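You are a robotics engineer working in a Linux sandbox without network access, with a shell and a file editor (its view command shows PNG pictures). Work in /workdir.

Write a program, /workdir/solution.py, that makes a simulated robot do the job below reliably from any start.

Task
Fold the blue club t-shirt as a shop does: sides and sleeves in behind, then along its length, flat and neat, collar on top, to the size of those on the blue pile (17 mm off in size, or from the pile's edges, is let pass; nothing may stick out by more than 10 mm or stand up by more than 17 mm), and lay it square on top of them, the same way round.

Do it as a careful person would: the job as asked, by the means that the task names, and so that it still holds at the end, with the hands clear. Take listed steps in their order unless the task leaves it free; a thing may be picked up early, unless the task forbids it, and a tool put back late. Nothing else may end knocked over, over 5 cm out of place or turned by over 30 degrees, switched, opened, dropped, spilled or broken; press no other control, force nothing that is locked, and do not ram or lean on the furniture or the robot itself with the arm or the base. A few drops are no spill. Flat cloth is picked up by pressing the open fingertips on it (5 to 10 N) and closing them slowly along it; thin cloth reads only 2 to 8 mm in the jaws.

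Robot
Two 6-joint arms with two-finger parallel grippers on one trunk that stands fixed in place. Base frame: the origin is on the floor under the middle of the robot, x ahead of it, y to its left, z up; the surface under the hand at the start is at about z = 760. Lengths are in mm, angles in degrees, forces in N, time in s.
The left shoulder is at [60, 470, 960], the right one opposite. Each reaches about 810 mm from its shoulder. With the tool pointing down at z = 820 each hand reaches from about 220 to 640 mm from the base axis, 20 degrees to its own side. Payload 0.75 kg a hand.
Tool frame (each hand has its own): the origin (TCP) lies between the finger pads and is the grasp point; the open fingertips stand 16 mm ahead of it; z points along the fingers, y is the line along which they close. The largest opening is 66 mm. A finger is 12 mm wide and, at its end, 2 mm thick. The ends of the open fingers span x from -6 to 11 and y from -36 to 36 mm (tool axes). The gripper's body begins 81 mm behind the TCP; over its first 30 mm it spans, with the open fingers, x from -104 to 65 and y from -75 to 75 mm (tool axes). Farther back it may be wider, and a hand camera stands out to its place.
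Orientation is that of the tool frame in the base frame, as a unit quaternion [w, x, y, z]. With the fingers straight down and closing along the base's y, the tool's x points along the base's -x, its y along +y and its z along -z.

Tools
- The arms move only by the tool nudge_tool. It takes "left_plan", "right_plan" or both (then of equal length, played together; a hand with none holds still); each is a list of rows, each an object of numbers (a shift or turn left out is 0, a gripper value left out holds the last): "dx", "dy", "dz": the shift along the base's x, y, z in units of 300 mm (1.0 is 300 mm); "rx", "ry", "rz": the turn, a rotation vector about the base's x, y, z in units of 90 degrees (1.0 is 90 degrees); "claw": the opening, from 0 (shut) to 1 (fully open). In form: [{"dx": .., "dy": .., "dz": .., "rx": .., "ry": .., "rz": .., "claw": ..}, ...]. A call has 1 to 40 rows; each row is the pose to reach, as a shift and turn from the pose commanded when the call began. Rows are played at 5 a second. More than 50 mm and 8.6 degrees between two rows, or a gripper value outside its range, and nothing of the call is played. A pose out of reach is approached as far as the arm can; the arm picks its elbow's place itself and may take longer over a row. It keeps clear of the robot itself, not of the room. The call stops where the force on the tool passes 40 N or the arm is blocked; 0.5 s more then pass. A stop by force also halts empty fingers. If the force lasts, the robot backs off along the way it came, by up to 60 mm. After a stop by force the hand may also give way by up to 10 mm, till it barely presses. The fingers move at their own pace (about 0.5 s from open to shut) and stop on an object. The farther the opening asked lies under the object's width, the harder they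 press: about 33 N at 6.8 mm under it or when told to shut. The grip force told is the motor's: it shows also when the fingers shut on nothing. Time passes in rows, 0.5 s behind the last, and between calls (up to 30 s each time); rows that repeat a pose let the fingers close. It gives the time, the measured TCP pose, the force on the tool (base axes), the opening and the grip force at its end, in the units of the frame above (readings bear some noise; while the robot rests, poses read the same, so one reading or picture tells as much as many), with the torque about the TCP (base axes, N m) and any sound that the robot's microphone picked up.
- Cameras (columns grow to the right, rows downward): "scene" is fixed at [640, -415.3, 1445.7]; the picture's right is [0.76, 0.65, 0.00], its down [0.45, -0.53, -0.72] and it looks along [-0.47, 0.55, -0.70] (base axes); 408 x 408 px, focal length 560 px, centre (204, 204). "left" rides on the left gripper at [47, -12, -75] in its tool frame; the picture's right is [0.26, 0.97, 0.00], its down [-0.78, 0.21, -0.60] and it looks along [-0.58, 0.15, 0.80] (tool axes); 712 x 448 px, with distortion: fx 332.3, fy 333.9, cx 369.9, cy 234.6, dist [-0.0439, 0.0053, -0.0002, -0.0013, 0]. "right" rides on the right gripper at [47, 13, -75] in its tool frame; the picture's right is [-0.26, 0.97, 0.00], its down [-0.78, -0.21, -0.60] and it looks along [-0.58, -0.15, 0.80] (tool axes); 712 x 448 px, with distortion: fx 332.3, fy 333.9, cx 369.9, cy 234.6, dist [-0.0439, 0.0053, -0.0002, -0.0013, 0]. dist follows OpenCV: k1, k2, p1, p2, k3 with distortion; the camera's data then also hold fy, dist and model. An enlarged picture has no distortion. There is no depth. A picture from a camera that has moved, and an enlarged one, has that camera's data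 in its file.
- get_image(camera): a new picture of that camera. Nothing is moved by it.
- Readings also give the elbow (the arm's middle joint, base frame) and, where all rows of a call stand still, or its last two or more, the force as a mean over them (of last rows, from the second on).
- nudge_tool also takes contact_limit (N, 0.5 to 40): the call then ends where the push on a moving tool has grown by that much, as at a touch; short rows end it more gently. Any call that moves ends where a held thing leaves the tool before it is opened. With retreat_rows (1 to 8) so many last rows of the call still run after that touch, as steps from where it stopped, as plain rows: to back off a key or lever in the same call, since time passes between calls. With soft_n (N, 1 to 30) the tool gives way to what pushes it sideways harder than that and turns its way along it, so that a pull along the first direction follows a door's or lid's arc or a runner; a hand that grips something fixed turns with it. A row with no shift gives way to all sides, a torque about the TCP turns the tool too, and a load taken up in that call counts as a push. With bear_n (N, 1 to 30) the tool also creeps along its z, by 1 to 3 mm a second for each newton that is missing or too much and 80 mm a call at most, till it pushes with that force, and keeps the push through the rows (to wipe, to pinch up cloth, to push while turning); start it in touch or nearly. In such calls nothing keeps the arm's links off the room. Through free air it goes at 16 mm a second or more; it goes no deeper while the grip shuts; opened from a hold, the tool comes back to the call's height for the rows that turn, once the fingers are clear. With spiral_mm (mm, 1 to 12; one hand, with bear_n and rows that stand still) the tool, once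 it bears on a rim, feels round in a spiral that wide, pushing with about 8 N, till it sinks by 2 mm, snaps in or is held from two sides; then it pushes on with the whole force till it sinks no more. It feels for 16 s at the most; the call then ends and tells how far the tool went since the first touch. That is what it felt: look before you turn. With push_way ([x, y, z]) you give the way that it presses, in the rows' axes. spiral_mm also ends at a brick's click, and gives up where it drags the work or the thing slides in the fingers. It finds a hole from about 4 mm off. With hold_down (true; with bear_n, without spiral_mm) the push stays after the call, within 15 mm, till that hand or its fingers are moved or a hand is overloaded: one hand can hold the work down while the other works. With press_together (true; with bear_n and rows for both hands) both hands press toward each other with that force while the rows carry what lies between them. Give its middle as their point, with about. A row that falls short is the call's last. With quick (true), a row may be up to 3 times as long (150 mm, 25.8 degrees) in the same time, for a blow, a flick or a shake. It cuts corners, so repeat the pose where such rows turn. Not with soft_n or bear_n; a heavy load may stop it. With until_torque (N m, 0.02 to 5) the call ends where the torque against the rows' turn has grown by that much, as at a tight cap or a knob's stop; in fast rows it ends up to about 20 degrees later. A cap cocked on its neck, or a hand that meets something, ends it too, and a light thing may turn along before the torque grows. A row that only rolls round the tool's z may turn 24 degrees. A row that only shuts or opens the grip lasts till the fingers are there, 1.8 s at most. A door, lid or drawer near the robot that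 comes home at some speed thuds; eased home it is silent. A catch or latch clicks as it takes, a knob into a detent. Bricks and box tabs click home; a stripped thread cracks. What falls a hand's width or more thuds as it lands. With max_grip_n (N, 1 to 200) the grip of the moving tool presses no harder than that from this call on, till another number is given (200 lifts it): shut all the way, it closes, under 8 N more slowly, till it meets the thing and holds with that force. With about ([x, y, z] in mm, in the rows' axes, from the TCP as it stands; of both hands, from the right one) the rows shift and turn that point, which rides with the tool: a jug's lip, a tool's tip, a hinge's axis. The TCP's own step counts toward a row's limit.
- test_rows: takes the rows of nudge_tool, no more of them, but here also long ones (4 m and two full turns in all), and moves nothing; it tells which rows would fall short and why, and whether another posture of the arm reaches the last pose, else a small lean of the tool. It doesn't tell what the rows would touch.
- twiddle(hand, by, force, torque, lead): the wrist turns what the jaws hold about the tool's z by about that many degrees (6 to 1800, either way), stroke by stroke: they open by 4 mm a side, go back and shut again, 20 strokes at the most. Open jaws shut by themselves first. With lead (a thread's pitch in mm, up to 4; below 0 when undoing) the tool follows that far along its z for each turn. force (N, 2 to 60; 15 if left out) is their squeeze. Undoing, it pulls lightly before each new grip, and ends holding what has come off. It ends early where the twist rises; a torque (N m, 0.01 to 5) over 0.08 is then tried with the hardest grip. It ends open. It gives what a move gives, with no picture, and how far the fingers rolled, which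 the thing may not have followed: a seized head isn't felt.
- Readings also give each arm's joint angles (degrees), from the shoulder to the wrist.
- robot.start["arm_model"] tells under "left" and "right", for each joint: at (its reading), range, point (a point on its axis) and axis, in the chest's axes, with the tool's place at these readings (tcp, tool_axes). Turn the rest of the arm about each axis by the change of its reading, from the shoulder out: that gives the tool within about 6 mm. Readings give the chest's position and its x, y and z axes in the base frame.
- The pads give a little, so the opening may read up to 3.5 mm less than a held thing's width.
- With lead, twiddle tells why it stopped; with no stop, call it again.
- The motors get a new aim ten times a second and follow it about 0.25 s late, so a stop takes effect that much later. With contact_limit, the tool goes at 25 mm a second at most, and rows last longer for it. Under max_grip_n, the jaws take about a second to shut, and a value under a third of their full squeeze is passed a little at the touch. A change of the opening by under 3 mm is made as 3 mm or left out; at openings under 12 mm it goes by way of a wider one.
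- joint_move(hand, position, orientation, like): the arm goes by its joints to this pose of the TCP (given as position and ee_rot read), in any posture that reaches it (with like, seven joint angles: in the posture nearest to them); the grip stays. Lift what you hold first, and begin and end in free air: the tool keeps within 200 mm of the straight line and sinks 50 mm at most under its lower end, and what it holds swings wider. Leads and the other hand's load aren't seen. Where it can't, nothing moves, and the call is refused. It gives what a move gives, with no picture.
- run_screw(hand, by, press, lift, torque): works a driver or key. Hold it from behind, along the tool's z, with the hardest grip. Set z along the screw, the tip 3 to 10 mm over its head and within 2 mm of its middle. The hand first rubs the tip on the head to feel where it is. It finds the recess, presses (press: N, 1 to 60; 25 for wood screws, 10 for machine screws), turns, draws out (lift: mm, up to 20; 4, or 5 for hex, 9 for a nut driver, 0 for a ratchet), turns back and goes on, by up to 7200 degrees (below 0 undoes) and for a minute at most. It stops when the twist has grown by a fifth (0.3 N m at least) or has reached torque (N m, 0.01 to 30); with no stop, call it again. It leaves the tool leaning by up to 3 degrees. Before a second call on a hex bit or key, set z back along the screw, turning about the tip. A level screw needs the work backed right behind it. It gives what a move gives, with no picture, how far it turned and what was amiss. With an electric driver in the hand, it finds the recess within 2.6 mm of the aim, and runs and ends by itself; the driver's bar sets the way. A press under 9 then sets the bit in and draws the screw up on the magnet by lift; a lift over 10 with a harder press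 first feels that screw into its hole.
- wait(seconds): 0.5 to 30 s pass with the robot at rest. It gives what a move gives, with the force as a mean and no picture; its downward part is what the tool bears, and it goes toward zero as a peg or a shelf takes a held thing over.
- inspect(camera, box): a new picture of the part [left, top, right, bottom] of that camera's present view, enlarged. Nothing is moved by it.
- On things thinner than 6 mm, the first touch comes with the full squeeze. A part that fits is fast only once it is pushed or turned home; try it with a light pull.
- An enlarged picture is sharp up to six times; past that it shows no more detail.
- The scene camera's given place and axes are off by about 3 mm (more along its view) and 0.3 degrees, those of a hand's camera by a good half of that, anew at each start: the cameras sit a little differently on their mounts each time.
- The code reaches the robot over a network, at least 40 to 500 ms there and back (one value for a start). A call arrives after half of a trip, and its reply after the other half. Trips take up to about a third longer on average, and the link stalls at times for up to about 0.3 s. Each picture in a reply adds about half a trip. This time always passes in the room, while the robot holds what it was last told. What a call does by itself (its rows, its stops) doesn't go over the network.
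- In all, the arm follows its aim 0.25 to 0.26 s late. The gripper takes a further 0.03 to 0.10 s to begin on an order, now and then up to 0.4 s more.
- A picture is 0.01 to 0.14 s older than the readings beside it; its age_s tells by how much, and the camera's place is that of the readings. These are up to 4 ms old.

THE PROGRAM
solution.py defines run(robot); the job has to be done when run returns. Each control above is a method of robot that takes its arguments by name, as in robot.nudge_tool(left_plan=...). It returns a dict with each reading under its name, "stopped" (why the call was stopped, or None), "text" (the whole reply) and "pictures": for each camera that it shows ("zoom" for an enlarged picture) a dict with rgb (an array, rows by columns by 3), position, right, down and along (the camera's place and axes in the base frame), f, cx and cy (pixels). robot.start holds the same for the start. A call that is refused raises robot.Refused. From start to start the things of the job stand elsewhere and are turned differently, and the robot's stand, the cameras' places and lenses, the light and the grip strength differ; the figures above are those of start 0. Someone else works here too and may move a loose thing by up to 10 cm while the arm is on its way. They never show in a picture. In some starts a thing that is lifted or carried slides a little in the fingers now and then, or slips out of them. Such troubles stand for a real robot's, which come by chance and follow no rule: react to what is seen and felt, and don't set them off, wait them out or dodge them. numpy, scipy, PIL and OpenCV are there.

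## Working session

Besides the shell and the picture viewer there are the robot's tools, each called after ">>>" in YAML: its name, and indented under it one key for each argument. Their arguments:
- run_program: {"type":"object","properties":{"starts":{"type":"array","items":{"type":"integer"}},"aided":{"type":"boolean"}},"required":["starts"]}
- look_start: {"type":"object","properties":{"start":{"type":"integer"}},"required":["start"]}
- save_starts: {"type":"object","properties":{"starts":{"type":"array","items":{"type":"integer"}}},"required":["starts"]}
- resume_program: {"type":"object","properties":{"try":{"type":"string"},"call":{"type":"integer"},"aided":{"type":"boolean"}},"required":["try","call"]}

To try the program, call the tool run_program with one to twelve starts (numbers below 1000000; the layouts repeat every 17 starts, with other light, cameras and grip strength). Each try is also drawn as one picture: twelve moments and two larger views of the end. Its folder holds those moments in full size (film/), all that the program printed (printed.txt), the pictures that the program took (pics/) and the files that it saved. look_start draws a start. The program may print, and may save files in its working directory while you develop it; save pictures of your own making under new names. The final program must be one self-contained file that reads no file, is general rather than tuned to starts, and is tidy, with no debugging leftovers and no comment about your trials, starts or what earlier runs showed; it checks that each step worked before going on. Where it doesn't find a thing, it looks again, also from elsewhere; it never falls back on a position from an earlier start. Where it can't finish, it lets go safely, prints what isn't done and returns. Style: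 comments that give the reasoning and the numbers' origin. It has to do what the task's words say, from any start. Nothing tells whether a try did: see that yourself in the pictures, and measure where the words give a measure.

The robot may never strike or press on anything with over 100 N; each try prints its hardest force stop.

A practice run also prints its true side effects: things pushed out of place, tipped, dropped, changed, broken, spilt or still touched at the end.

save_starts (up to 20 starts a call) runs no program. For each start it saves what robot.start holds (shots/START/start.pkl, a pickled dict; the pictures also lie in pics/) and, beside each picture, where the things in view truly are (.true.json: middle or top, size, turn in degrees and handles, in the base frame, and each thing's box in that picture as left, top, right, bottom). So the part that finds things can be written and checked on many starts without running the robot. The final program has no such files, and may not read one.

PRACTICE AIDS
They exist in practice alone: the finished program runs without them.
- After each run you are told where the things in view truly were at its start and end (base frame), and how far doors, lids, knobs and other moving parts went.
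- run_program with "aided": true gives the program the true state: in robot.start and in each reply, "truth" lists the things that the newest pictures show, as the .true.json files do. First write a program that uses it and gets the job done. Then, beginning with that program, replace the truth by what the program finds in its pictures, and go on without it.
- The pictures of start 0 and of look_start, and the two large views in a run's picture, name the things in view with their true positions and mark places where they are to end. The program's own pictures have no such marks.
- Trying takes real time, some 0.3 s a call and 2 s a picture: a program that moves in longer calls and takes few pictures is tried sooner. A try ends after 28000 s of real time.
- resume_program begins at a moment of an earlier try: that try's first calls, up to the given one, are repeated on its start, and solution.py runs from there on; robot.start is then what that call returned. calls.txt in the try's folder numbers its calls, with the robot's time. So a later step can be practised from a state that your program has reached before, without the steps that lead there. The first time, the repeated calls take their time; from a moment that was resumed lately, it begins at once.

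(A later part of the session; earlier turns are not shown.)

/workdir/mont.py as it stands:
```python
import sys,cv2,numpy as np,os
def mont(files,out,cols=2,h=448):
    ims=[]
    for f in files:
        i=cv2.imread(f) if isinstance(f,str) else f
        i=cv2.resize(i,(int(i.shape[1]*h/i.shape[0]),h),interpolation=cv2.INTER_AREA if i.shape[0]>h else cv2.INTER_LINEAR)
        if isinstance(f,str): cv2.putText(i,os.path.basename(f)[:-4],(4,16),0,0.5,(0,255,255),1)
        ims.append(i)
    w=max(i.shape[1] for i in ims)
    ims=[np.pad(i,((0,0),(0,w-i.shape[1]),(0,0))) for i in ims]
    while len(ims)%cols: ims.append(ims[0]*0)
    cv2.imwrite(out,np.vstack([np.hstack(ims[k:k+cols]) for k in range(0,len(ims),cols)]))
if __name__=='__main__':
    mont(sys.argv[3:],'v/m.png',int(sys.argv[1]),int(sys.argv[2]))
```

>>> run_program:
  starts: [0,1,2,3,5,7,8,12,13,14,15,16]
  aided: true

```text
start 0: the program ran to its end; ended at 845 s after 318 calls; force stops 0; side effects: none; picture: runs/025_start0/film.png
truly, at the start (base frame, mm): blue club t-shirt middle [469.0, 9.0, 782.0], its own corners (two of the hem, then the upper outer ends) [[516.0, 38.0, 763.0], [466.0, 3.0, 762.0], [429.0, 66.0, 761.0], [527.0, -99.0, 762.0]], the middle of its top edge [428.0, -32.0, 762.0], 22% lying open; folded club t-shirt middle [572.0, 216.0, 791.0], turned -89.0 degrees; folded club t-shirt middle [582.0, 219.0, 770.0], turned -92.0 degrees
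truly, at the end (base frame, mm): blue club t-shirt middle [563.0, -121.0, 768.0], its own corners (two of the hem, then the upper outer ends) [[624.0, -402.0, 764.0], [415.0, -229.0, 762.0], [542.0, 92.0, 770.0], [450.0, -175.0, 761.0]], the middle of its top edge [588.0, 44.0, 762.0], 53% lying open; folded club t-shirt middle [567.0, 223.0, 791.0], turned -91.0 degrees

start 1: the program crashed; ended at 207 s after 81 calls; force stops 0; side effects: none; picture: runs/025_start1/film.png
truly, at the start (base frame, mm): blue club t-shirt middle [395.0, 77.0, 782.0], its own corners (two of the hem, then the upper outer ends) [[450.0, 80.0, 763.0], [389.0, 73.0, 762.0], [389.0, 147.0, 761.0], [392.0, -46.0, 761.0]], the middle of its top edge [340.0, 62.0, 762.0], 22% lying open; folded club t-shirt middle [445.0, 362.0, 791.0], turned -61.0 degrees; folded club t-shirt middle [451.0, 366.0, 770.0], turned -64.0 degrees
truly, at the end (base frame, mm): blue club t-shirt middle [424.0, -202.0, 769.0], its own corners (two of the hem, then the upper outer ends) [[381.0, 17.0, 776.0], [461.0, 10.0, 782.0], [373.0, -291.0, 787.0], [453.0, -311.0, 777.0]], the middle of its top edge [443.0, -389.0, 762.0], 49% lying open; folded club t-shirt middle [445.0, 362.0, 791.0], turned -61.0 degrees
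Traceback (most recent call last):
  File "solution.py", line 1474, in run
    b.fold_hem(); snapshot(b,'packet'); dbg_hang(b,'packet',at((430,-80),20))
    ~~~~~~~~~~^^
  File "solution.py", line 1166, in fold_hem
    self.take(choose, self.hem_bite, 1.2)
    ~~~~~~~~~^^^^^^^^^^^^^^^^^^^^^^^^^^^^
  File "solution.py", line 959, in take
    if self.pinch(poses, opening + 4 * miss, 1.5 - 2 * miss):
       ~~~~~~~~~~^^^^^^^^^^^^^^^^^^^^^^^^^^^^^^^^^^^^^^^^^^^
  File "solution.py", line 969, in pinch
    rig.go({**outlook(OVER_PILE), **{hand: pose.shifted(UP * 70, JAWS) for hand, pose in poses.items()}})
    ~~~~~~^^^^^^^^^^^^^^^^^^^^^^^^^^^^^^^^^^^^^^^^^^^^^^^^^^^^^^^^^^^^^^^^^^^^^^^^^^^^^^^^^^^^^^^^^^^^^^^
  File "solution.py", line 604, in go
    self.play({hand: [row[hand] for row in rows + rows[-1:] * stay] for hand in last})
    ~~~~~~~~~^^^^^^^^^^^^^^^^^^^^^^^^^^^^^^^^^^^^^^^^^^^^^^^^^^^^^^^^^^^^^^^^^^^^^^^^^
  File "solution.py", line 581, in play
    raise Trouble("a move has failed: %s" % trouble)
<run_path>.Trouble: a move has failed: the right arm fell short

During handling of the above exception, another exception occurred:

Traceback (most recent call last):
  File "solution.py", line 1477, in run
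    print('TROUBLE',e); b.put_down(); b.survey(); snapshot(b,'trouble')
                        ~~~~~~~~~~^^
  File "solution.py", line 1000, in put_down
    self.let_go(HANDS, JAWS)
    ~~~~~~~~~~~^^^^^^^^^^^^^
  File "solution.py", line 987, in let_go
    self.rig.go({hand: self.rig.pose(hand).shifted(UP * 90) for hand in hands})
    ~~~~~~~~~~~^^^^^^^^^^^^^^^^^^^^^^^^^^^^^^^^^^^^^^^^^^^^^^^^^^^^^^^^^^^^^^^^
  File "solution.py", line 604, in go
    self.play({hand: [row[hand] for row in rows + rows[-1:] * stay] for hand in last})
    ~~~~~~~~~^^^^^^^^^^^^^^^^^^^^^^^^^^^^^^^^^^^^^^^^^^^^^^^^^^^^^^^^^^^^^^^^^^^^^^^^^
  File "solution.py", line 581, in play
    raise Trouble("a move has failed: %s" % trouble)
<run_path>.Trouble: a move has failed: the right arm fell short

start 2: the program ran to its end; ended at 434 s after 164 calls; force stops 0; side effects: none; picture: runs/025_start2/film.png
truly, at the start (base frame, mm): blue club t-shirt middle [405.0, 153.0, 782.0], its own corners (two of the hem, then the upper outer ends) [[442.0, 194.0, 763.0], [404.0, 146.0, 762.0], [351.0, 196.0, 761.0], [492.0, 65.0, 762.0]], the middle of its top edge [377.0, 102.0, 762.0], 22% lying open; folded club t-shirt middle [506.0, 416.0, 791.0], turned -65.0 degrees; folded club t-shirt middle [513.0, 422.0, 770.0], turned -68.0 degrees; stringing awl middle [746.0, 617.0, 766.0], turned 70.0 degrees; string hook middle [753.0, 553.0, 765.0], turned 96.0 degrees
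truly, at the end (base frame, mm): blue club t-shirt middle [421.0, -192.0, 770.0], its own corners (two of the hem, then the upper outer ends) [[375.0, 26.0, 769.0], [446.0, 6.0, 777.0], [378.0, -284.0, 799.0], [454.0, -282.0, 781.0]], the middle of its top edge [457.0, -365.0, 772.0], 46% lying open

start 3: the program ran to its end; ended at 374 s after 140 calls; force stops 0; side effects: none; picture: runs/025_start3/film.png
truly, at the start (base frame, mm): blue club t-shirt middle [435.0, 150.0, 782.0], its own corners (two of the hem, then the upper outer ends) [[485.0, 175.0, 763.0], [431.0, 145.0, 762.0], [401.0, 211.0, 761.0], [481.0, 36.0, 762.0]], the middle of its top edge [390.0, 114.0, 762.0], 22% lying open; folded club t-shirt middle [452.0, 416.0, 791.0], turned -92.0 degrees; folded club t-shirt middle [462.0, 417.0, 770.0], turned -94.0 degrees
truly, at the end (base frame, mm): blue club t-shirt middle [424.0, -193.0, 771.0], its own corners (two of the hem, then the upper outer ends) [[385.0, 11.0, 773.0], [431.0, 27.0, 775.0], [402.0, -303.0, 790.0], [453.0, -304.0, 786.0]], the middle of its top edge [452.0, -312.0, 762.0], 48% lying open

start 5: the program ran to its end; ended at 379 s after 148 calls; force stops 0; side effects: none; picture: runs/025_start5/film.png
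truly, at the start (base frame, mm): blue club t-shirt middle [409.0, 146.0, 782.0], its own corners (two of the hem, then the upper outer ends) [[457.0, 174.0, 763.0], [406.0, 140.0, 762.0], [371.0, 204.0, 761.0], [464.0, 36.0, 762.0]], the middle of its top edge [367.0, 107.0, 762.0], 22% lying open; folded club t-shirt middle [492.0, 453.0, 791.0], turned -86.0 degrees; folded club t-shirt middle [504.0, 459.0, 770.0], turned -89.0 degrees
truly, at the end (base frame, mm): blue club t-shirt middle [452.0, -189.0, 767.0], its own corners (two of the hem, then the upper outer ends) [[351.0, 17.0, 770.0], [556.0, 4.0, 770.0], [679.0, -250.0, 772.0], [462.0, -317.0, 773.0]], the middle of its top edge [449.0, -364.0, 762.0], 69% lying open

start 7: the program ran to its end; ended at 779 s after 268 calls; force stops 0; side effects: none; picture: runs/025_start7/film.png
truly, at the start (base frame, mm): blue club t-shirt middle [445.0, -115.0, 782.0], its own corners (two of the hem, then the upper outer ends) [[493.0, -87.0, 763.0], [442.0, -121.0, 762.0], [407.0, -57.0, 761.0], [501.0, -225.0, 762.0]], the middle of its top edge [403.0, -154.0, 762.0], 22% lying open; folded club t-shirt middle [476.0, 192.0, 791.0], turned -103.0 degrees; folded club t-shirt middle [485.0, 191.0, 770.0], turned -106.0 degrees
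truly, at the end (base frame, mm): blue club t-shirt middle [499.0, -199.0, 766.0], its own corners (two of the hem, then the upper outer ends) [[605.0, 63.0, 774.0], [435.0, -165.0, 767.0], [604.0, -450.0, 782.0], [289.0, -90.0, 772.0]], the middle of its top edge [393.0, -332.0, 762.0], 67% lying open; folded club t-shirt middle [472.0, 194.0, 791.0], turned -103.0 degrees; folded club t-shirt middle [485.0, 191.0, 770.0], turned -106.0 degrees

start 8: the program crashed; ended at 394 s after 137 calls; force stops 0; side effects: none; picture: runs/025_start8/film.png
truly, at the start (base frame, mm): blue club t-shirt middle [418.0, -125.0, 782.0], its own corners (two of the hem, then the upper outer ends) [[468.0, -101.0, 763.0], [414.0, -131.0, 762.0], [385.0, -63.0, 761.0], [464.0, -239.0, 762.0]], the middle of its top edge [373.0, -161.0, 762.0], 22% lying open; folded club t-shirt middle [517.0, 263.0, 791.0], turned -73.0 degrees; folded club t-shirt middle [527.0, 274.0, 770.0], turned -76.0 degrees
truly, at the end (base frame, mm): blue club t-shirt middle [410.0, -198.0, 769.0], its own corners (two of the hem, then the upper outer ends) [[389.0, 22.0, 775.0], [453.0, 17.0, 776.0], [375.0, -289.0, 801.0], [456.0, -310.0, 781.0]], the middle of its top edge [416.0, -376.0, 762.0], 46% lying open; folded club t-shirt middle [517.0, 263.0, 791.0], turned -73.0 degrees; folded club t-shirt middle [527.0, 274.0, 770.0], turned -76.0 degrees
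Traceback (most recent call last):
  File "solution.py", line 1474, in run
    b.fold_hem(); snapshot(b,'packet'); dbg_hang(b,'packet',at((430,-80),20))
    ~~~~~~~~~~^^
  File "solution.py", line 1166, in fold_hem
    self.take(choose, self.hem_bite, 1.2)
    ~~~~~~~~~^^^^^^^^^^^^^^^^^^^^^^^^^^^^
  File "solution.py", line 959, in take
    if self.pinch(poses, opening + 4 * miss, 1.5 - 2 * miss):
       ~~~~~~~~~~^^^^^^^^^^^^^^^^^^^^^^^^^^^^^^^^^^^^^^^^^^^
  File "solution.py", line 969, in pinch
    rig.go({**outlook(OVER_PILE), **{hand: pose.shifted(UP * 70, JAWS) for hand, pose in poses.items()}})
    ~~~~~~^^^^^^^^^^^^^^^^^^^^^^^^^^^^^^^^^^^^^^^^^^^^^^^^^^^^^^^^^^^^^^^^^^^^^^^^^^^^^^^^^^^^^^^^^^^^^^^
  File "solution.py", line 604, in go
    self.play({hand: [row[hand] for row in rows + rows[-1:] * stay] for hand in last})
    ~~~~~~~~~^^^^^^^^^^^^^^^^^^^^^^^^^^^^^^^^^^^^^^^^^^^^^^^^^^^^^^^^^^^^^^^^^^^^^^^^^
  File "solution.py", line 581, in play
    raise Trouble("a move has failed: %s" % trouble)
<run_path>.Trouble: a move has failed: the right arm fell short

During handling of the above exception, another exception occurred:

Traceback (most recent call last):
  File "solution.py", line 1477, in run
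    print('TROUBLE',e); b.put_down(); b.survey(); snapshot(b,'trouble')
                        ~~~~~~~~~~^^
  File "solution.py", line 1000, in put_down
    self.let_go(HANDS, JAWS)
    ~~~~~~~~~~~^^^^^^^^^^^^^
  File "solution.py", line 987, in let_go
    self.rig.go({hand: self.rig.pose(hand).shifted(UP * 90) for hand in hands})
    ~~~~~~~~~~~^^^^^^^^^^^^^^^^^^^^^^^^^^^^^^^^^^^^^^^^^^^^^^^^^^^^^^^^^^^^^^^^
  File "solution.py", line 604, in go
    self.play({hand: [row[hand] for row in rows + rows[-1:] * stay] for hand in last})
    ~~~~~~~~~^^^^^^^^^^^^^^^^^^^^^^^^^^^^^^^^^^^^^^^^^^^^^^^^^^^^^^^^^^^^^^^^^^^^^^^^^
  File "solution.py", line 581, in play
    raise Trouble("a move has failed: %s" % trouble)
<run_path>.Trouble: a move has failed: the right arm fell short

start 12: the program ran to its end; ended at 195 s after 68 calls; force stops 0; side effects: none; picture: runs/025_start12/film.png
truly, at the start (base frame, mm): blue club t-shirt middle [456.0, -50.0, 782.0], its own corners (two of the hem, then the upper outer ends) [[507.0, -28.0, 763.0], [451.0, -55.0, 762.0], [425.0, 13.0, 761.0], [495.0, -166.0, 762.0]], the middle of its top edge [409.0, -83.0, 762.0], 22% lying open; folded club t-shirt middle [488.0, 257.0, 791.0], turned -72.0 degrees; folded club t-shirt middle [497.0, 267.0, 770.0], turned -74.0 degrees
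truly, at the end (base frame, mm): blue club t-shirt middle [453.0, -190.0, 768.0], its own corners (two of the hem, then the upper outer ends) [[361.0, 28.0, 775.0], [580.0, 17.0, 770.0], [678.0, -267.0, 770.0], [447.0, -313.0, 781.0]], the middle of its top edge [443.0, -358.0, 762.0], 71% lying open; folded club t-shirt middle [488.0, 257.0, 791.0], turned -72.0 degrees; folded club t-shirt middle [497.0, 267.0, 770.0], turned -74.0 degrees

start 13: the program crashed; ended at 346 s after 128 calls; force stops 0; side effects: club tee is still touched; picture: runs/025_start13/film.png
truly, at the start (base frame, mm): blue club t-shirt middle [498.0, 87.0, 782.0], its own corners (two of the hem, then the upper outer ends) [[543.0, 119.0, 763.0], [495.0, 80.0, 762.0], [455.0, 141.0, 761.0], [563.0, -18.0, 762.0]], the middle of its top edge [460.0, 44.0, 762.0], 22% lying open; folded club t-shirt middle [594.0, 359.0, 791.0], turned -64.0 degrees; folded club t-shirt middle [601.0, 364.0, 770.0], turned -67.0 degrees
truly, at the end (base frame, mm): blue club t-shirt middle [553.0, -47.0, 1002.0], its own corners (two of the hem, then the upper outer ends) [[569.0, 104.0, 1148.0], [551.0, 140.0, 912.0], [574.0, -148.0, 773.0], [540.0, -121.0, 1231.0]], the middle of its top edge [581.0, -111.0, 991.0], 16% lying open; folded club t-shirt middle [594.0, 359.0, 791.0], turned -64.0 degrees
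^^^^^^^^^^^^^^^^^^^
  File "solution.py", line 581, in play
    raise Trouble("a move has failed: %s" % trouble)
<run_path>.Trouble: a move has failed: the right arm fell short

During handling of the above exception, another exception occurred:

Traceback (most recent call last):
  File "solution.py", line 1470, in run
    b.spread()
    ~~~~~~~~^^
  File "solution.py", line 1203, in spread
    self.put_down()
    ~~~~~~~~~~~~~^^
  File "solution.py", line 998, in put_down
    self.rig.go(*({hand: arms[hand].upright(np.r_[(tip + shift)[:2], z]) for hand, tip in tips.items()}
    ~~~~~~~~~~~^^^^^^^^^^^^^^^^^^^^^^^^^^^^^^^^^^^^^^^^^^^^^^^^^^^^^^^^^^^^^^^^^^^^^^^^^^^^^^^^^^^^^^^^
  File "solution.py", line 604, in go
    self.play({hand: [row[hand] for row in rows + rows[-1:] * stay] for hand in last})
    ~~~~~~~~~^^^^^^^^^^^^^^^^^^^^^^^^^^^^^^^^^^^^^^^^^^^^^^^^^^^^^^^^^^^^^^^^^^^^^^^^^
  File "solution.py", line 581, in play
    raise Trouble("a move has failed: %s" % trouble)
<run_path>.Trouble: a move has failed: the right arm fell short

During handling of the above exception, another exception occurred:

Traceback (most recent call last):
  File "solution.py", line 1477, in run
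    print('TROUBLE',e); b.put_down(); b.survey(); snapshot(b,'trouble')
                        ~~~~~~~~~~^^
  File "solution.py", line 998, in put_down
    self.rig.go(*({hand: arms[hand].upright(np.r_[(tip + shift)[:2], z]) for hand, tip in tips.items()}
    ~~~~~~~~~~~^^^^^^^^^^^^^^^^^^^^^^^^^^^^^^^^^^^^^^^^^^^^^^^^^^^^^^^^^^^^^^^^^^^^^^^^^^^^^^^^^^^^^^^^
  File "solution.py", line 604, in go
    self.play({hand: [row[hand] for row in rows + rows[-1:] * stay] for hand in last})
    ~~~~~~~~~^^^^^^^^^^^^^^^^^^^^^^^^^^^^^^^^^^^^^^^^^^^^^^^^^^^^^^^^^^^^^^^^^^^^^^^^^
  File "solution.py", line 581, in play
    raise Trouble("a move has failed: %s" % trouble)
<run_path>.Trouble: a move has failed: the right arm fell short

start 14: the program crashed; ended at 419 s after 161 calls; force stops 0; side effects: none; picture: runs/025_start14/film.png
truly, at the start (base frame, mm): blue club t-shirt middle [490.0, -12.0, 782.0], its own corners (two of the hem, then the upper outer ends) [[539.0, 14.0, 763.0], [486.0, -18.0, 762.0], [454.0, 48.0, 761.0], [539.0, -125.0, 762.0]], the middle of its top edge [446.0, -49.0, 762.0], 22% lying open; folded club t-shirt middle [577.0, 222.0, 791.0], turned -107.0 degrees; folded club t-shirt middle [587.0, 223.0, 770.0], turned -109.0 degrees
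truly, at the end (base frame, mm): blue club t-shirt middle [417.0, -189.0, 770.0], its own corners (two of the hem, then the upper outer ends) [[417.0, 8.0, 778.0], [480.0, 22.0, 779.0], [370.0, -311.0, 802.0], [438.0, -295.0, 781.0]], the middle of its top edge [437.0, -356.0, 762.0], 44% lying open; folded club t-shirt middle [577.0, 222.0, 791.0], turned -107.0 degrees; folded club t-shirt middle [587.0, 223.0, 770.0], turned -109.0 degrees
Traceback (most recent call last):
  File "solution.py", line 1474, in run
    b.fold_hem(); snapshot(b,'packet'); dbg_hang(b,'packet',at((430,-80),20))
    ~~~~~~~~~~^^
  File "solution.py", line 1166, in fold_hem
    self.take(choose, self.hem_bite, 1.2)
    ~~~~~~~~~^^^^^^^^^^^^^^^^^^^^^^^^^^^^
  File "solution.py", line 959, in take
    if self.pinch(poses, opening + 4 * miss, 1.5 - 2 * miss):
       ~~~~~~~~~~^^^^^^^^^^^^^^^^^^^^^^^^^^^^^^^^^^^^^^^^^^^
  File "solution.py", line 969, in pinch
    rig.go({**outlook(OVER_PILE), **{hand: pose.shifted(UP * 70, JAWS) for hand, pose in poses.items()}})
    ~~~~~~^^^^^^^^^^^^^^^^^^^^^^^^^^^^^^^^^^^^^^^^^^^^^^^^^^^^^^^^^^^^^^^^^^^^^^^^^^^^^^^^^^^^^^^^^^^^^^^
  File "solution.py", line 604, in go
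    self.play({hand: [row[hand] for row in rows + rows[-1:] * stay] for hand in last})
    ~~~~~~~~~^^^^^^^^^^^^^^^^^^^^^^^^^^^^^^^^^^^^^^^^^^^^^^^^^^^^^^^^^^^^^^^^^^^^^^^^^
  File "solution.py", line 581, in play
    raise Trouble("a move has failed: %s" % trouble)
<run_path>.Trouble: a move has failed: the right arm fell short

During handling of the above exception, another exception occurred:

Traceback (most recent call last):
  File "solution.py", line 1477, in run
    print('TROUBLE',e); b.put_down(); b.survey(); snapshot(b,'trouble')
                        ~~~~~~~~~~^^
  File "solution.py", line 1000, in put_down
    self.let_go(HANDS, JAWS)
    ~~~~~~~~~~~^^^^^^^^^^^^^
  File "solution.py", line 987, in let_go
    self.rig.go({hand: self.rig.pose(hand).shifted(UP * 90) for hand in hands})
    ~~~~~~~~~~~^^^^^^^^^^^^^^^^^^^^^^^^^^^^^^^^^^^^^^^^^^^^^^^^^^^^^^^^^^^^^^^^
  File "solution.py", line 604, in go
    self.play({hand: [row[hand] for row in rows + rows[-1:] * stay] for hand in last})
    ~~~~~~~~~^^^^^^^^^^^^^^^^^^^^^^^^^^^^^^^^^^^^^^^^^^^^^^^^^^^^^^^^^^^^^^^^^^^^^^^^^
  File "solution.py", line 581, in play
    raise Trouble("a move has failed: %s" % trouble)
<run_path>.Trouble: a move has failed: the right arm fell short

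start 15: the program ran to its end; ended at 917 s after 342 calls; force stops 0; side effects: none; picture: runs/025_start15/film.png
truly, at the start (base frame, mm): blue club t-shirt middle [538.0, -133.0, 782.0], its own corners (two of the hem, then the upper outer ends) [[593.0, -128.0, 763.0], [532.0, -137.0, 762.0], [529.0, -63.0, 761.0], [539.0, -256.0, 762.0]], the middle of its top edge [483.0, -150.0, 762.0], 22% lying open; folded club t-shirt middle [566.0, 253.0, 791.0], turned -95.0 degrees; folded club t-shirt middle [576.0, 251.0, 770.0], turned -98.0 degrees
truly, at the end (base frame, mm): blue club t-shirt middle [587.0, -126.0, 767.0], its own corners (two of the hem, then the upper outer ends) [[653.0, -399.0, 762.0], [483.0, -197.0, 775.0], [630.0, 128.0, 766.0], [423.0, -231.0, 761.0]], the middle of its top edge [504.0, 15.0, 762.0], 59% lying open; folded club t-shirt middle [565.0, 254.0, 791.0], turned -96.0 degrees; folded club t-shirt middle [576.0, 251.0, 770.0], turned -98.0 degrees

start 16: the program ran to its end; ended at 425 s after 140 calls; force stops 0; side effects: none; picture: runs/025_start16/film.png
truly, at the start (base frame, mm): blue club t-shirt middle [414.0, 24.0, 782.0], its own corners (two of the hem, then the upper outer ends) [[463.0, 50.0, 763.0], [410.0, 18.0, 762.0], [378.0, 84.0, 761.0], [464.0, -88.0, 762.0]], the middle of its top edge [370.0, -13.0, 762.0], 22% lying open; folded club t-shirt middle [532.0, 238.0, 791.0], turned -116.0 degrees; folded club t-shirt middle [541.0, 242.0, 770.0], turned -119.0 degrees
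truly, at the end (base frame, mm): blue club t-shirt middle [416.0, -203.0, 772.0], its own corners (two of the hem, then the upper outer ends) [[382.0, 7.0, 769.0], [416.0, 8.0, 777.0], [370.0, -276.0, 804.0], [432.0, -291.0, 788.0]], the middle of its top edge [461.0, -347.0, 761.0], 42% lying open; folded club t-shirt middle [530.0, 243.0, 791.0], turned -119.0 degrees; folded club t-shirt middle [541.0, 242.0, 770.0], turned -119.0 degrees
```

```bash
cd /workdir; for k in 0 1 2 3 5 7 8 12 13 14 15 16; do echo "== $k: $(ls runs/025_start$k/*.png | xargs -n1 basename | tr '\n' ' ')"; grep -E "TROUBLE|out of reach" runs/025_start$k/log.txt | sed -E 's/ F=\[[^]]*\]//g' | cut -c1-260 | head -5; done
```

```text
== 0: film.png line0.png line1.png line2.png line3.png line4.png line5.png line6.png line7.png open0.png open1.png open2.png open3.png open4.png open5.png open6.png open7.png trouble.png 
   #158 t=428.6 real=5 n=2  l:[472.5, -56.9, 772.4] w=35.5 r:[463.0, -513.8, 781.9] w=35.9 left hand out of reach, approached as far as the arm can: row 2 (row 2: joint 2 at its end (1 is at the shoulder); short by 9.0 mm and 0.0 degrees)
TROUBLE the shirt could not be spread out
== 1: film.png line0.png near1.png open0.png strip.png z_near.png z_strip.png 
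   #79 t=205.6 real=4 n=17  l:[353.3, 22.4, 874.9] w=65.9 r:[466.6, -33.9, 871.1] w=65.8 right hand out of reach, approached as far as the arm can: row 16 (row 16: the arm would meet the other arm; short by 20.0 mm and 4.0 degrees) | the right wrist leant on s
TROUBLE a move has failed: the right arm fell short
   #81 t=207.3 real=1 n=4  l:[355.9, 22.5, 881.4] w=65.9 r:[467.3, -34.5, 878.8] w=65.8 left hand out of reach, approached as far as the arm can: row 1 (row 1: the arm would meet the other arm; short by 18.0 mm and 1.0 degrees) | the right wrist leant on somet
== 2: film.png line0.png line1.png line2.png near3.png open0.png open1.png open2.png strip.png trouble.png z_near.png z_strip.png 
   #159 t=427.0 real=6 n=17  l:[349.7, 35.5, 875.4] w=65.6 r:[460.3, -40.8, 876.6] w=66.0 right hand out of reach, approached as far as the arm can: row 16 (row 16: the arm would meet the other arm; short by 25.0 mm and 6.0 degrees)
TROUBLE a move has failed: the right arm fell short
== 3: film.png line0.png line1.png near2.png near3.png open0.png open1.png strip.png trouble.png z_near.png z_strip.png 
   #135 t=367.2 real=4 n=17  l:[341.4, 33.0, 874.8] w=65.7 r:[462.0, -20.1, 876.0] w=65.9 right hand out of reach, approached as far as the arm can: row 16 (row 16: the arm would meet the other arm; short by 19.0 mm and 4.0 degrees) | the right wrist leant on 
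TROUBLE a move has failed: the right arm fell short
== 5: film.png line0.png line1.png line2.png near3.png open0.png open1.png open2.png trouble.png z_near.png 
TROUBLE the cloth is out of reach
== 7: film.png line0.png line1.png line2.png line3.png line6.png line7.png near4.png near5.png open0.png open1.png open2.png open3.png open6.png open7.png trouble.png 
TROUBLE the shirt could not be spread out
== 8: film.png line0.png line1.png near2.png near3.png open0.png open1.png strip.png z_near.png z_strip.png 
   #135 t=391.2 real=5 n=18  l:[346.9, 37.3, 878.0] w=65.2 r:[461.0, -35.5, 872.9] w=66.0 left hand out of reach, approached as far as the arm can: row 17 (row 17: the arm would meet the other arm; short by 9.0 mm and 2.0 degrees) | right hand out of reach, ap
TROUBLE a move has failed: the right arm fell short
   #137 t=393.6 real=1 n=3  l:[355.6, 37.6, 926.2] w=65.0 r:[468.4, -36.6, 920.9] w=66.0 left hand out of reach, approached as far as the arm can: row 2 (row 2: the arm would meet the other arm; short by 11.0 mm and 0.0 degrees)
== 12: film.png line0.png near1.png open0.png trouble.png z_near.png 
TROUBLE the cloth is out of reach
== 13: film.png line0.png line1.png line2.png open1.png open2.png trouble0.png 
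TROUBLE the cloth is out of reach
   #126 t=342.8 real=12 n=40  l:[568.7, 65.5, 1138.5] w=1.8 r:[609.9, -185.9, 1230.1] w=2.2 left hand out of reach, approached as far as the arm can: row 4 (row 4: joint 6 at its end (1 is at the shoulder); short by 38.0 mm and 1.0 degrees)
TROUBLE a move has failed: the right arm fell short
   #127 t=344.1 real=6 n=37  l:[561.4, 70.8, 1147.6] w=1.8 r:[569.5, -153.6, 1230.1] w=2.2 left hand out of reach, approached as far as the arm can: row 1 (row 1: joint 6 at its end (1 is at the shoulder); short by 34.0 mm and 1.0 degrees)
TROUBLE a move has failed: the right arm fell short
== 14: film.png line0.png line1.png line2.png near3.png open0.png open1.png open2.png strip.png z_near.png z_strip.png 
   #159 t=417.5 real=4 n=18  l:[366.6, 16.9, 890.1] w=66.0 r:[475.6, -56.4, 887.0] w=66.0 right hand out of reach, approached as far as the arm can: row 16 (row 16: the arm would meet the other arm; short by 11.0 mm and 2.0 degrees)
TROUBLE a move has failed: the right arm fell short
   #161 t=419.0 real=1 n=3  l:[371.2, 13.4, 907.8] w=66.0 r:[477.1, -57.6, 906.7] w=66.0 left hand out of reach, approached as far as the arm can: row 1 (row 1: the arm would meet the other arm; short by 22.0 mm and 1.0 degrees)
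== 15: film.png line0.png line1.png line2.png line3.png line4.png line5.png line6.png line7.png open0.png open1.png open2.png open3.png open4.png open5.png open6.png open7.png trouble.png 
TROUBLE the shirt could not be spread out
== 16: film.png line0.png line1.png near2.png near3.png open0.png open1.png strip.png trouble.png z_near.png z_strip.png 
   #135 t=416.5 real=4 n=17  l:[344.5, 7.7, 897.5] w=66.0 r:[447.1, -54.2, 900.4] w=65.6 right hand out of reach, approached as far as the arm can: row 15 (row 15: the arm would meet the other arm; short by 26.0 mm and 6.0 degrees)
TROUBLE a move has failed: the right arm fell short
```

```bash
cd /workdir && python3 mont.py 4 270 $(for k in 1 2 3 8 14 16; do ls runs/025_start$k/near*.png | tail -1; echo runs/025_start$k/strip.png; done) $(for k in 5 12; do ls runs/025_start$k/near*.png | tail -1; echo runs/025_start$k/trouble.png; done)
```

```text
(no output)
```

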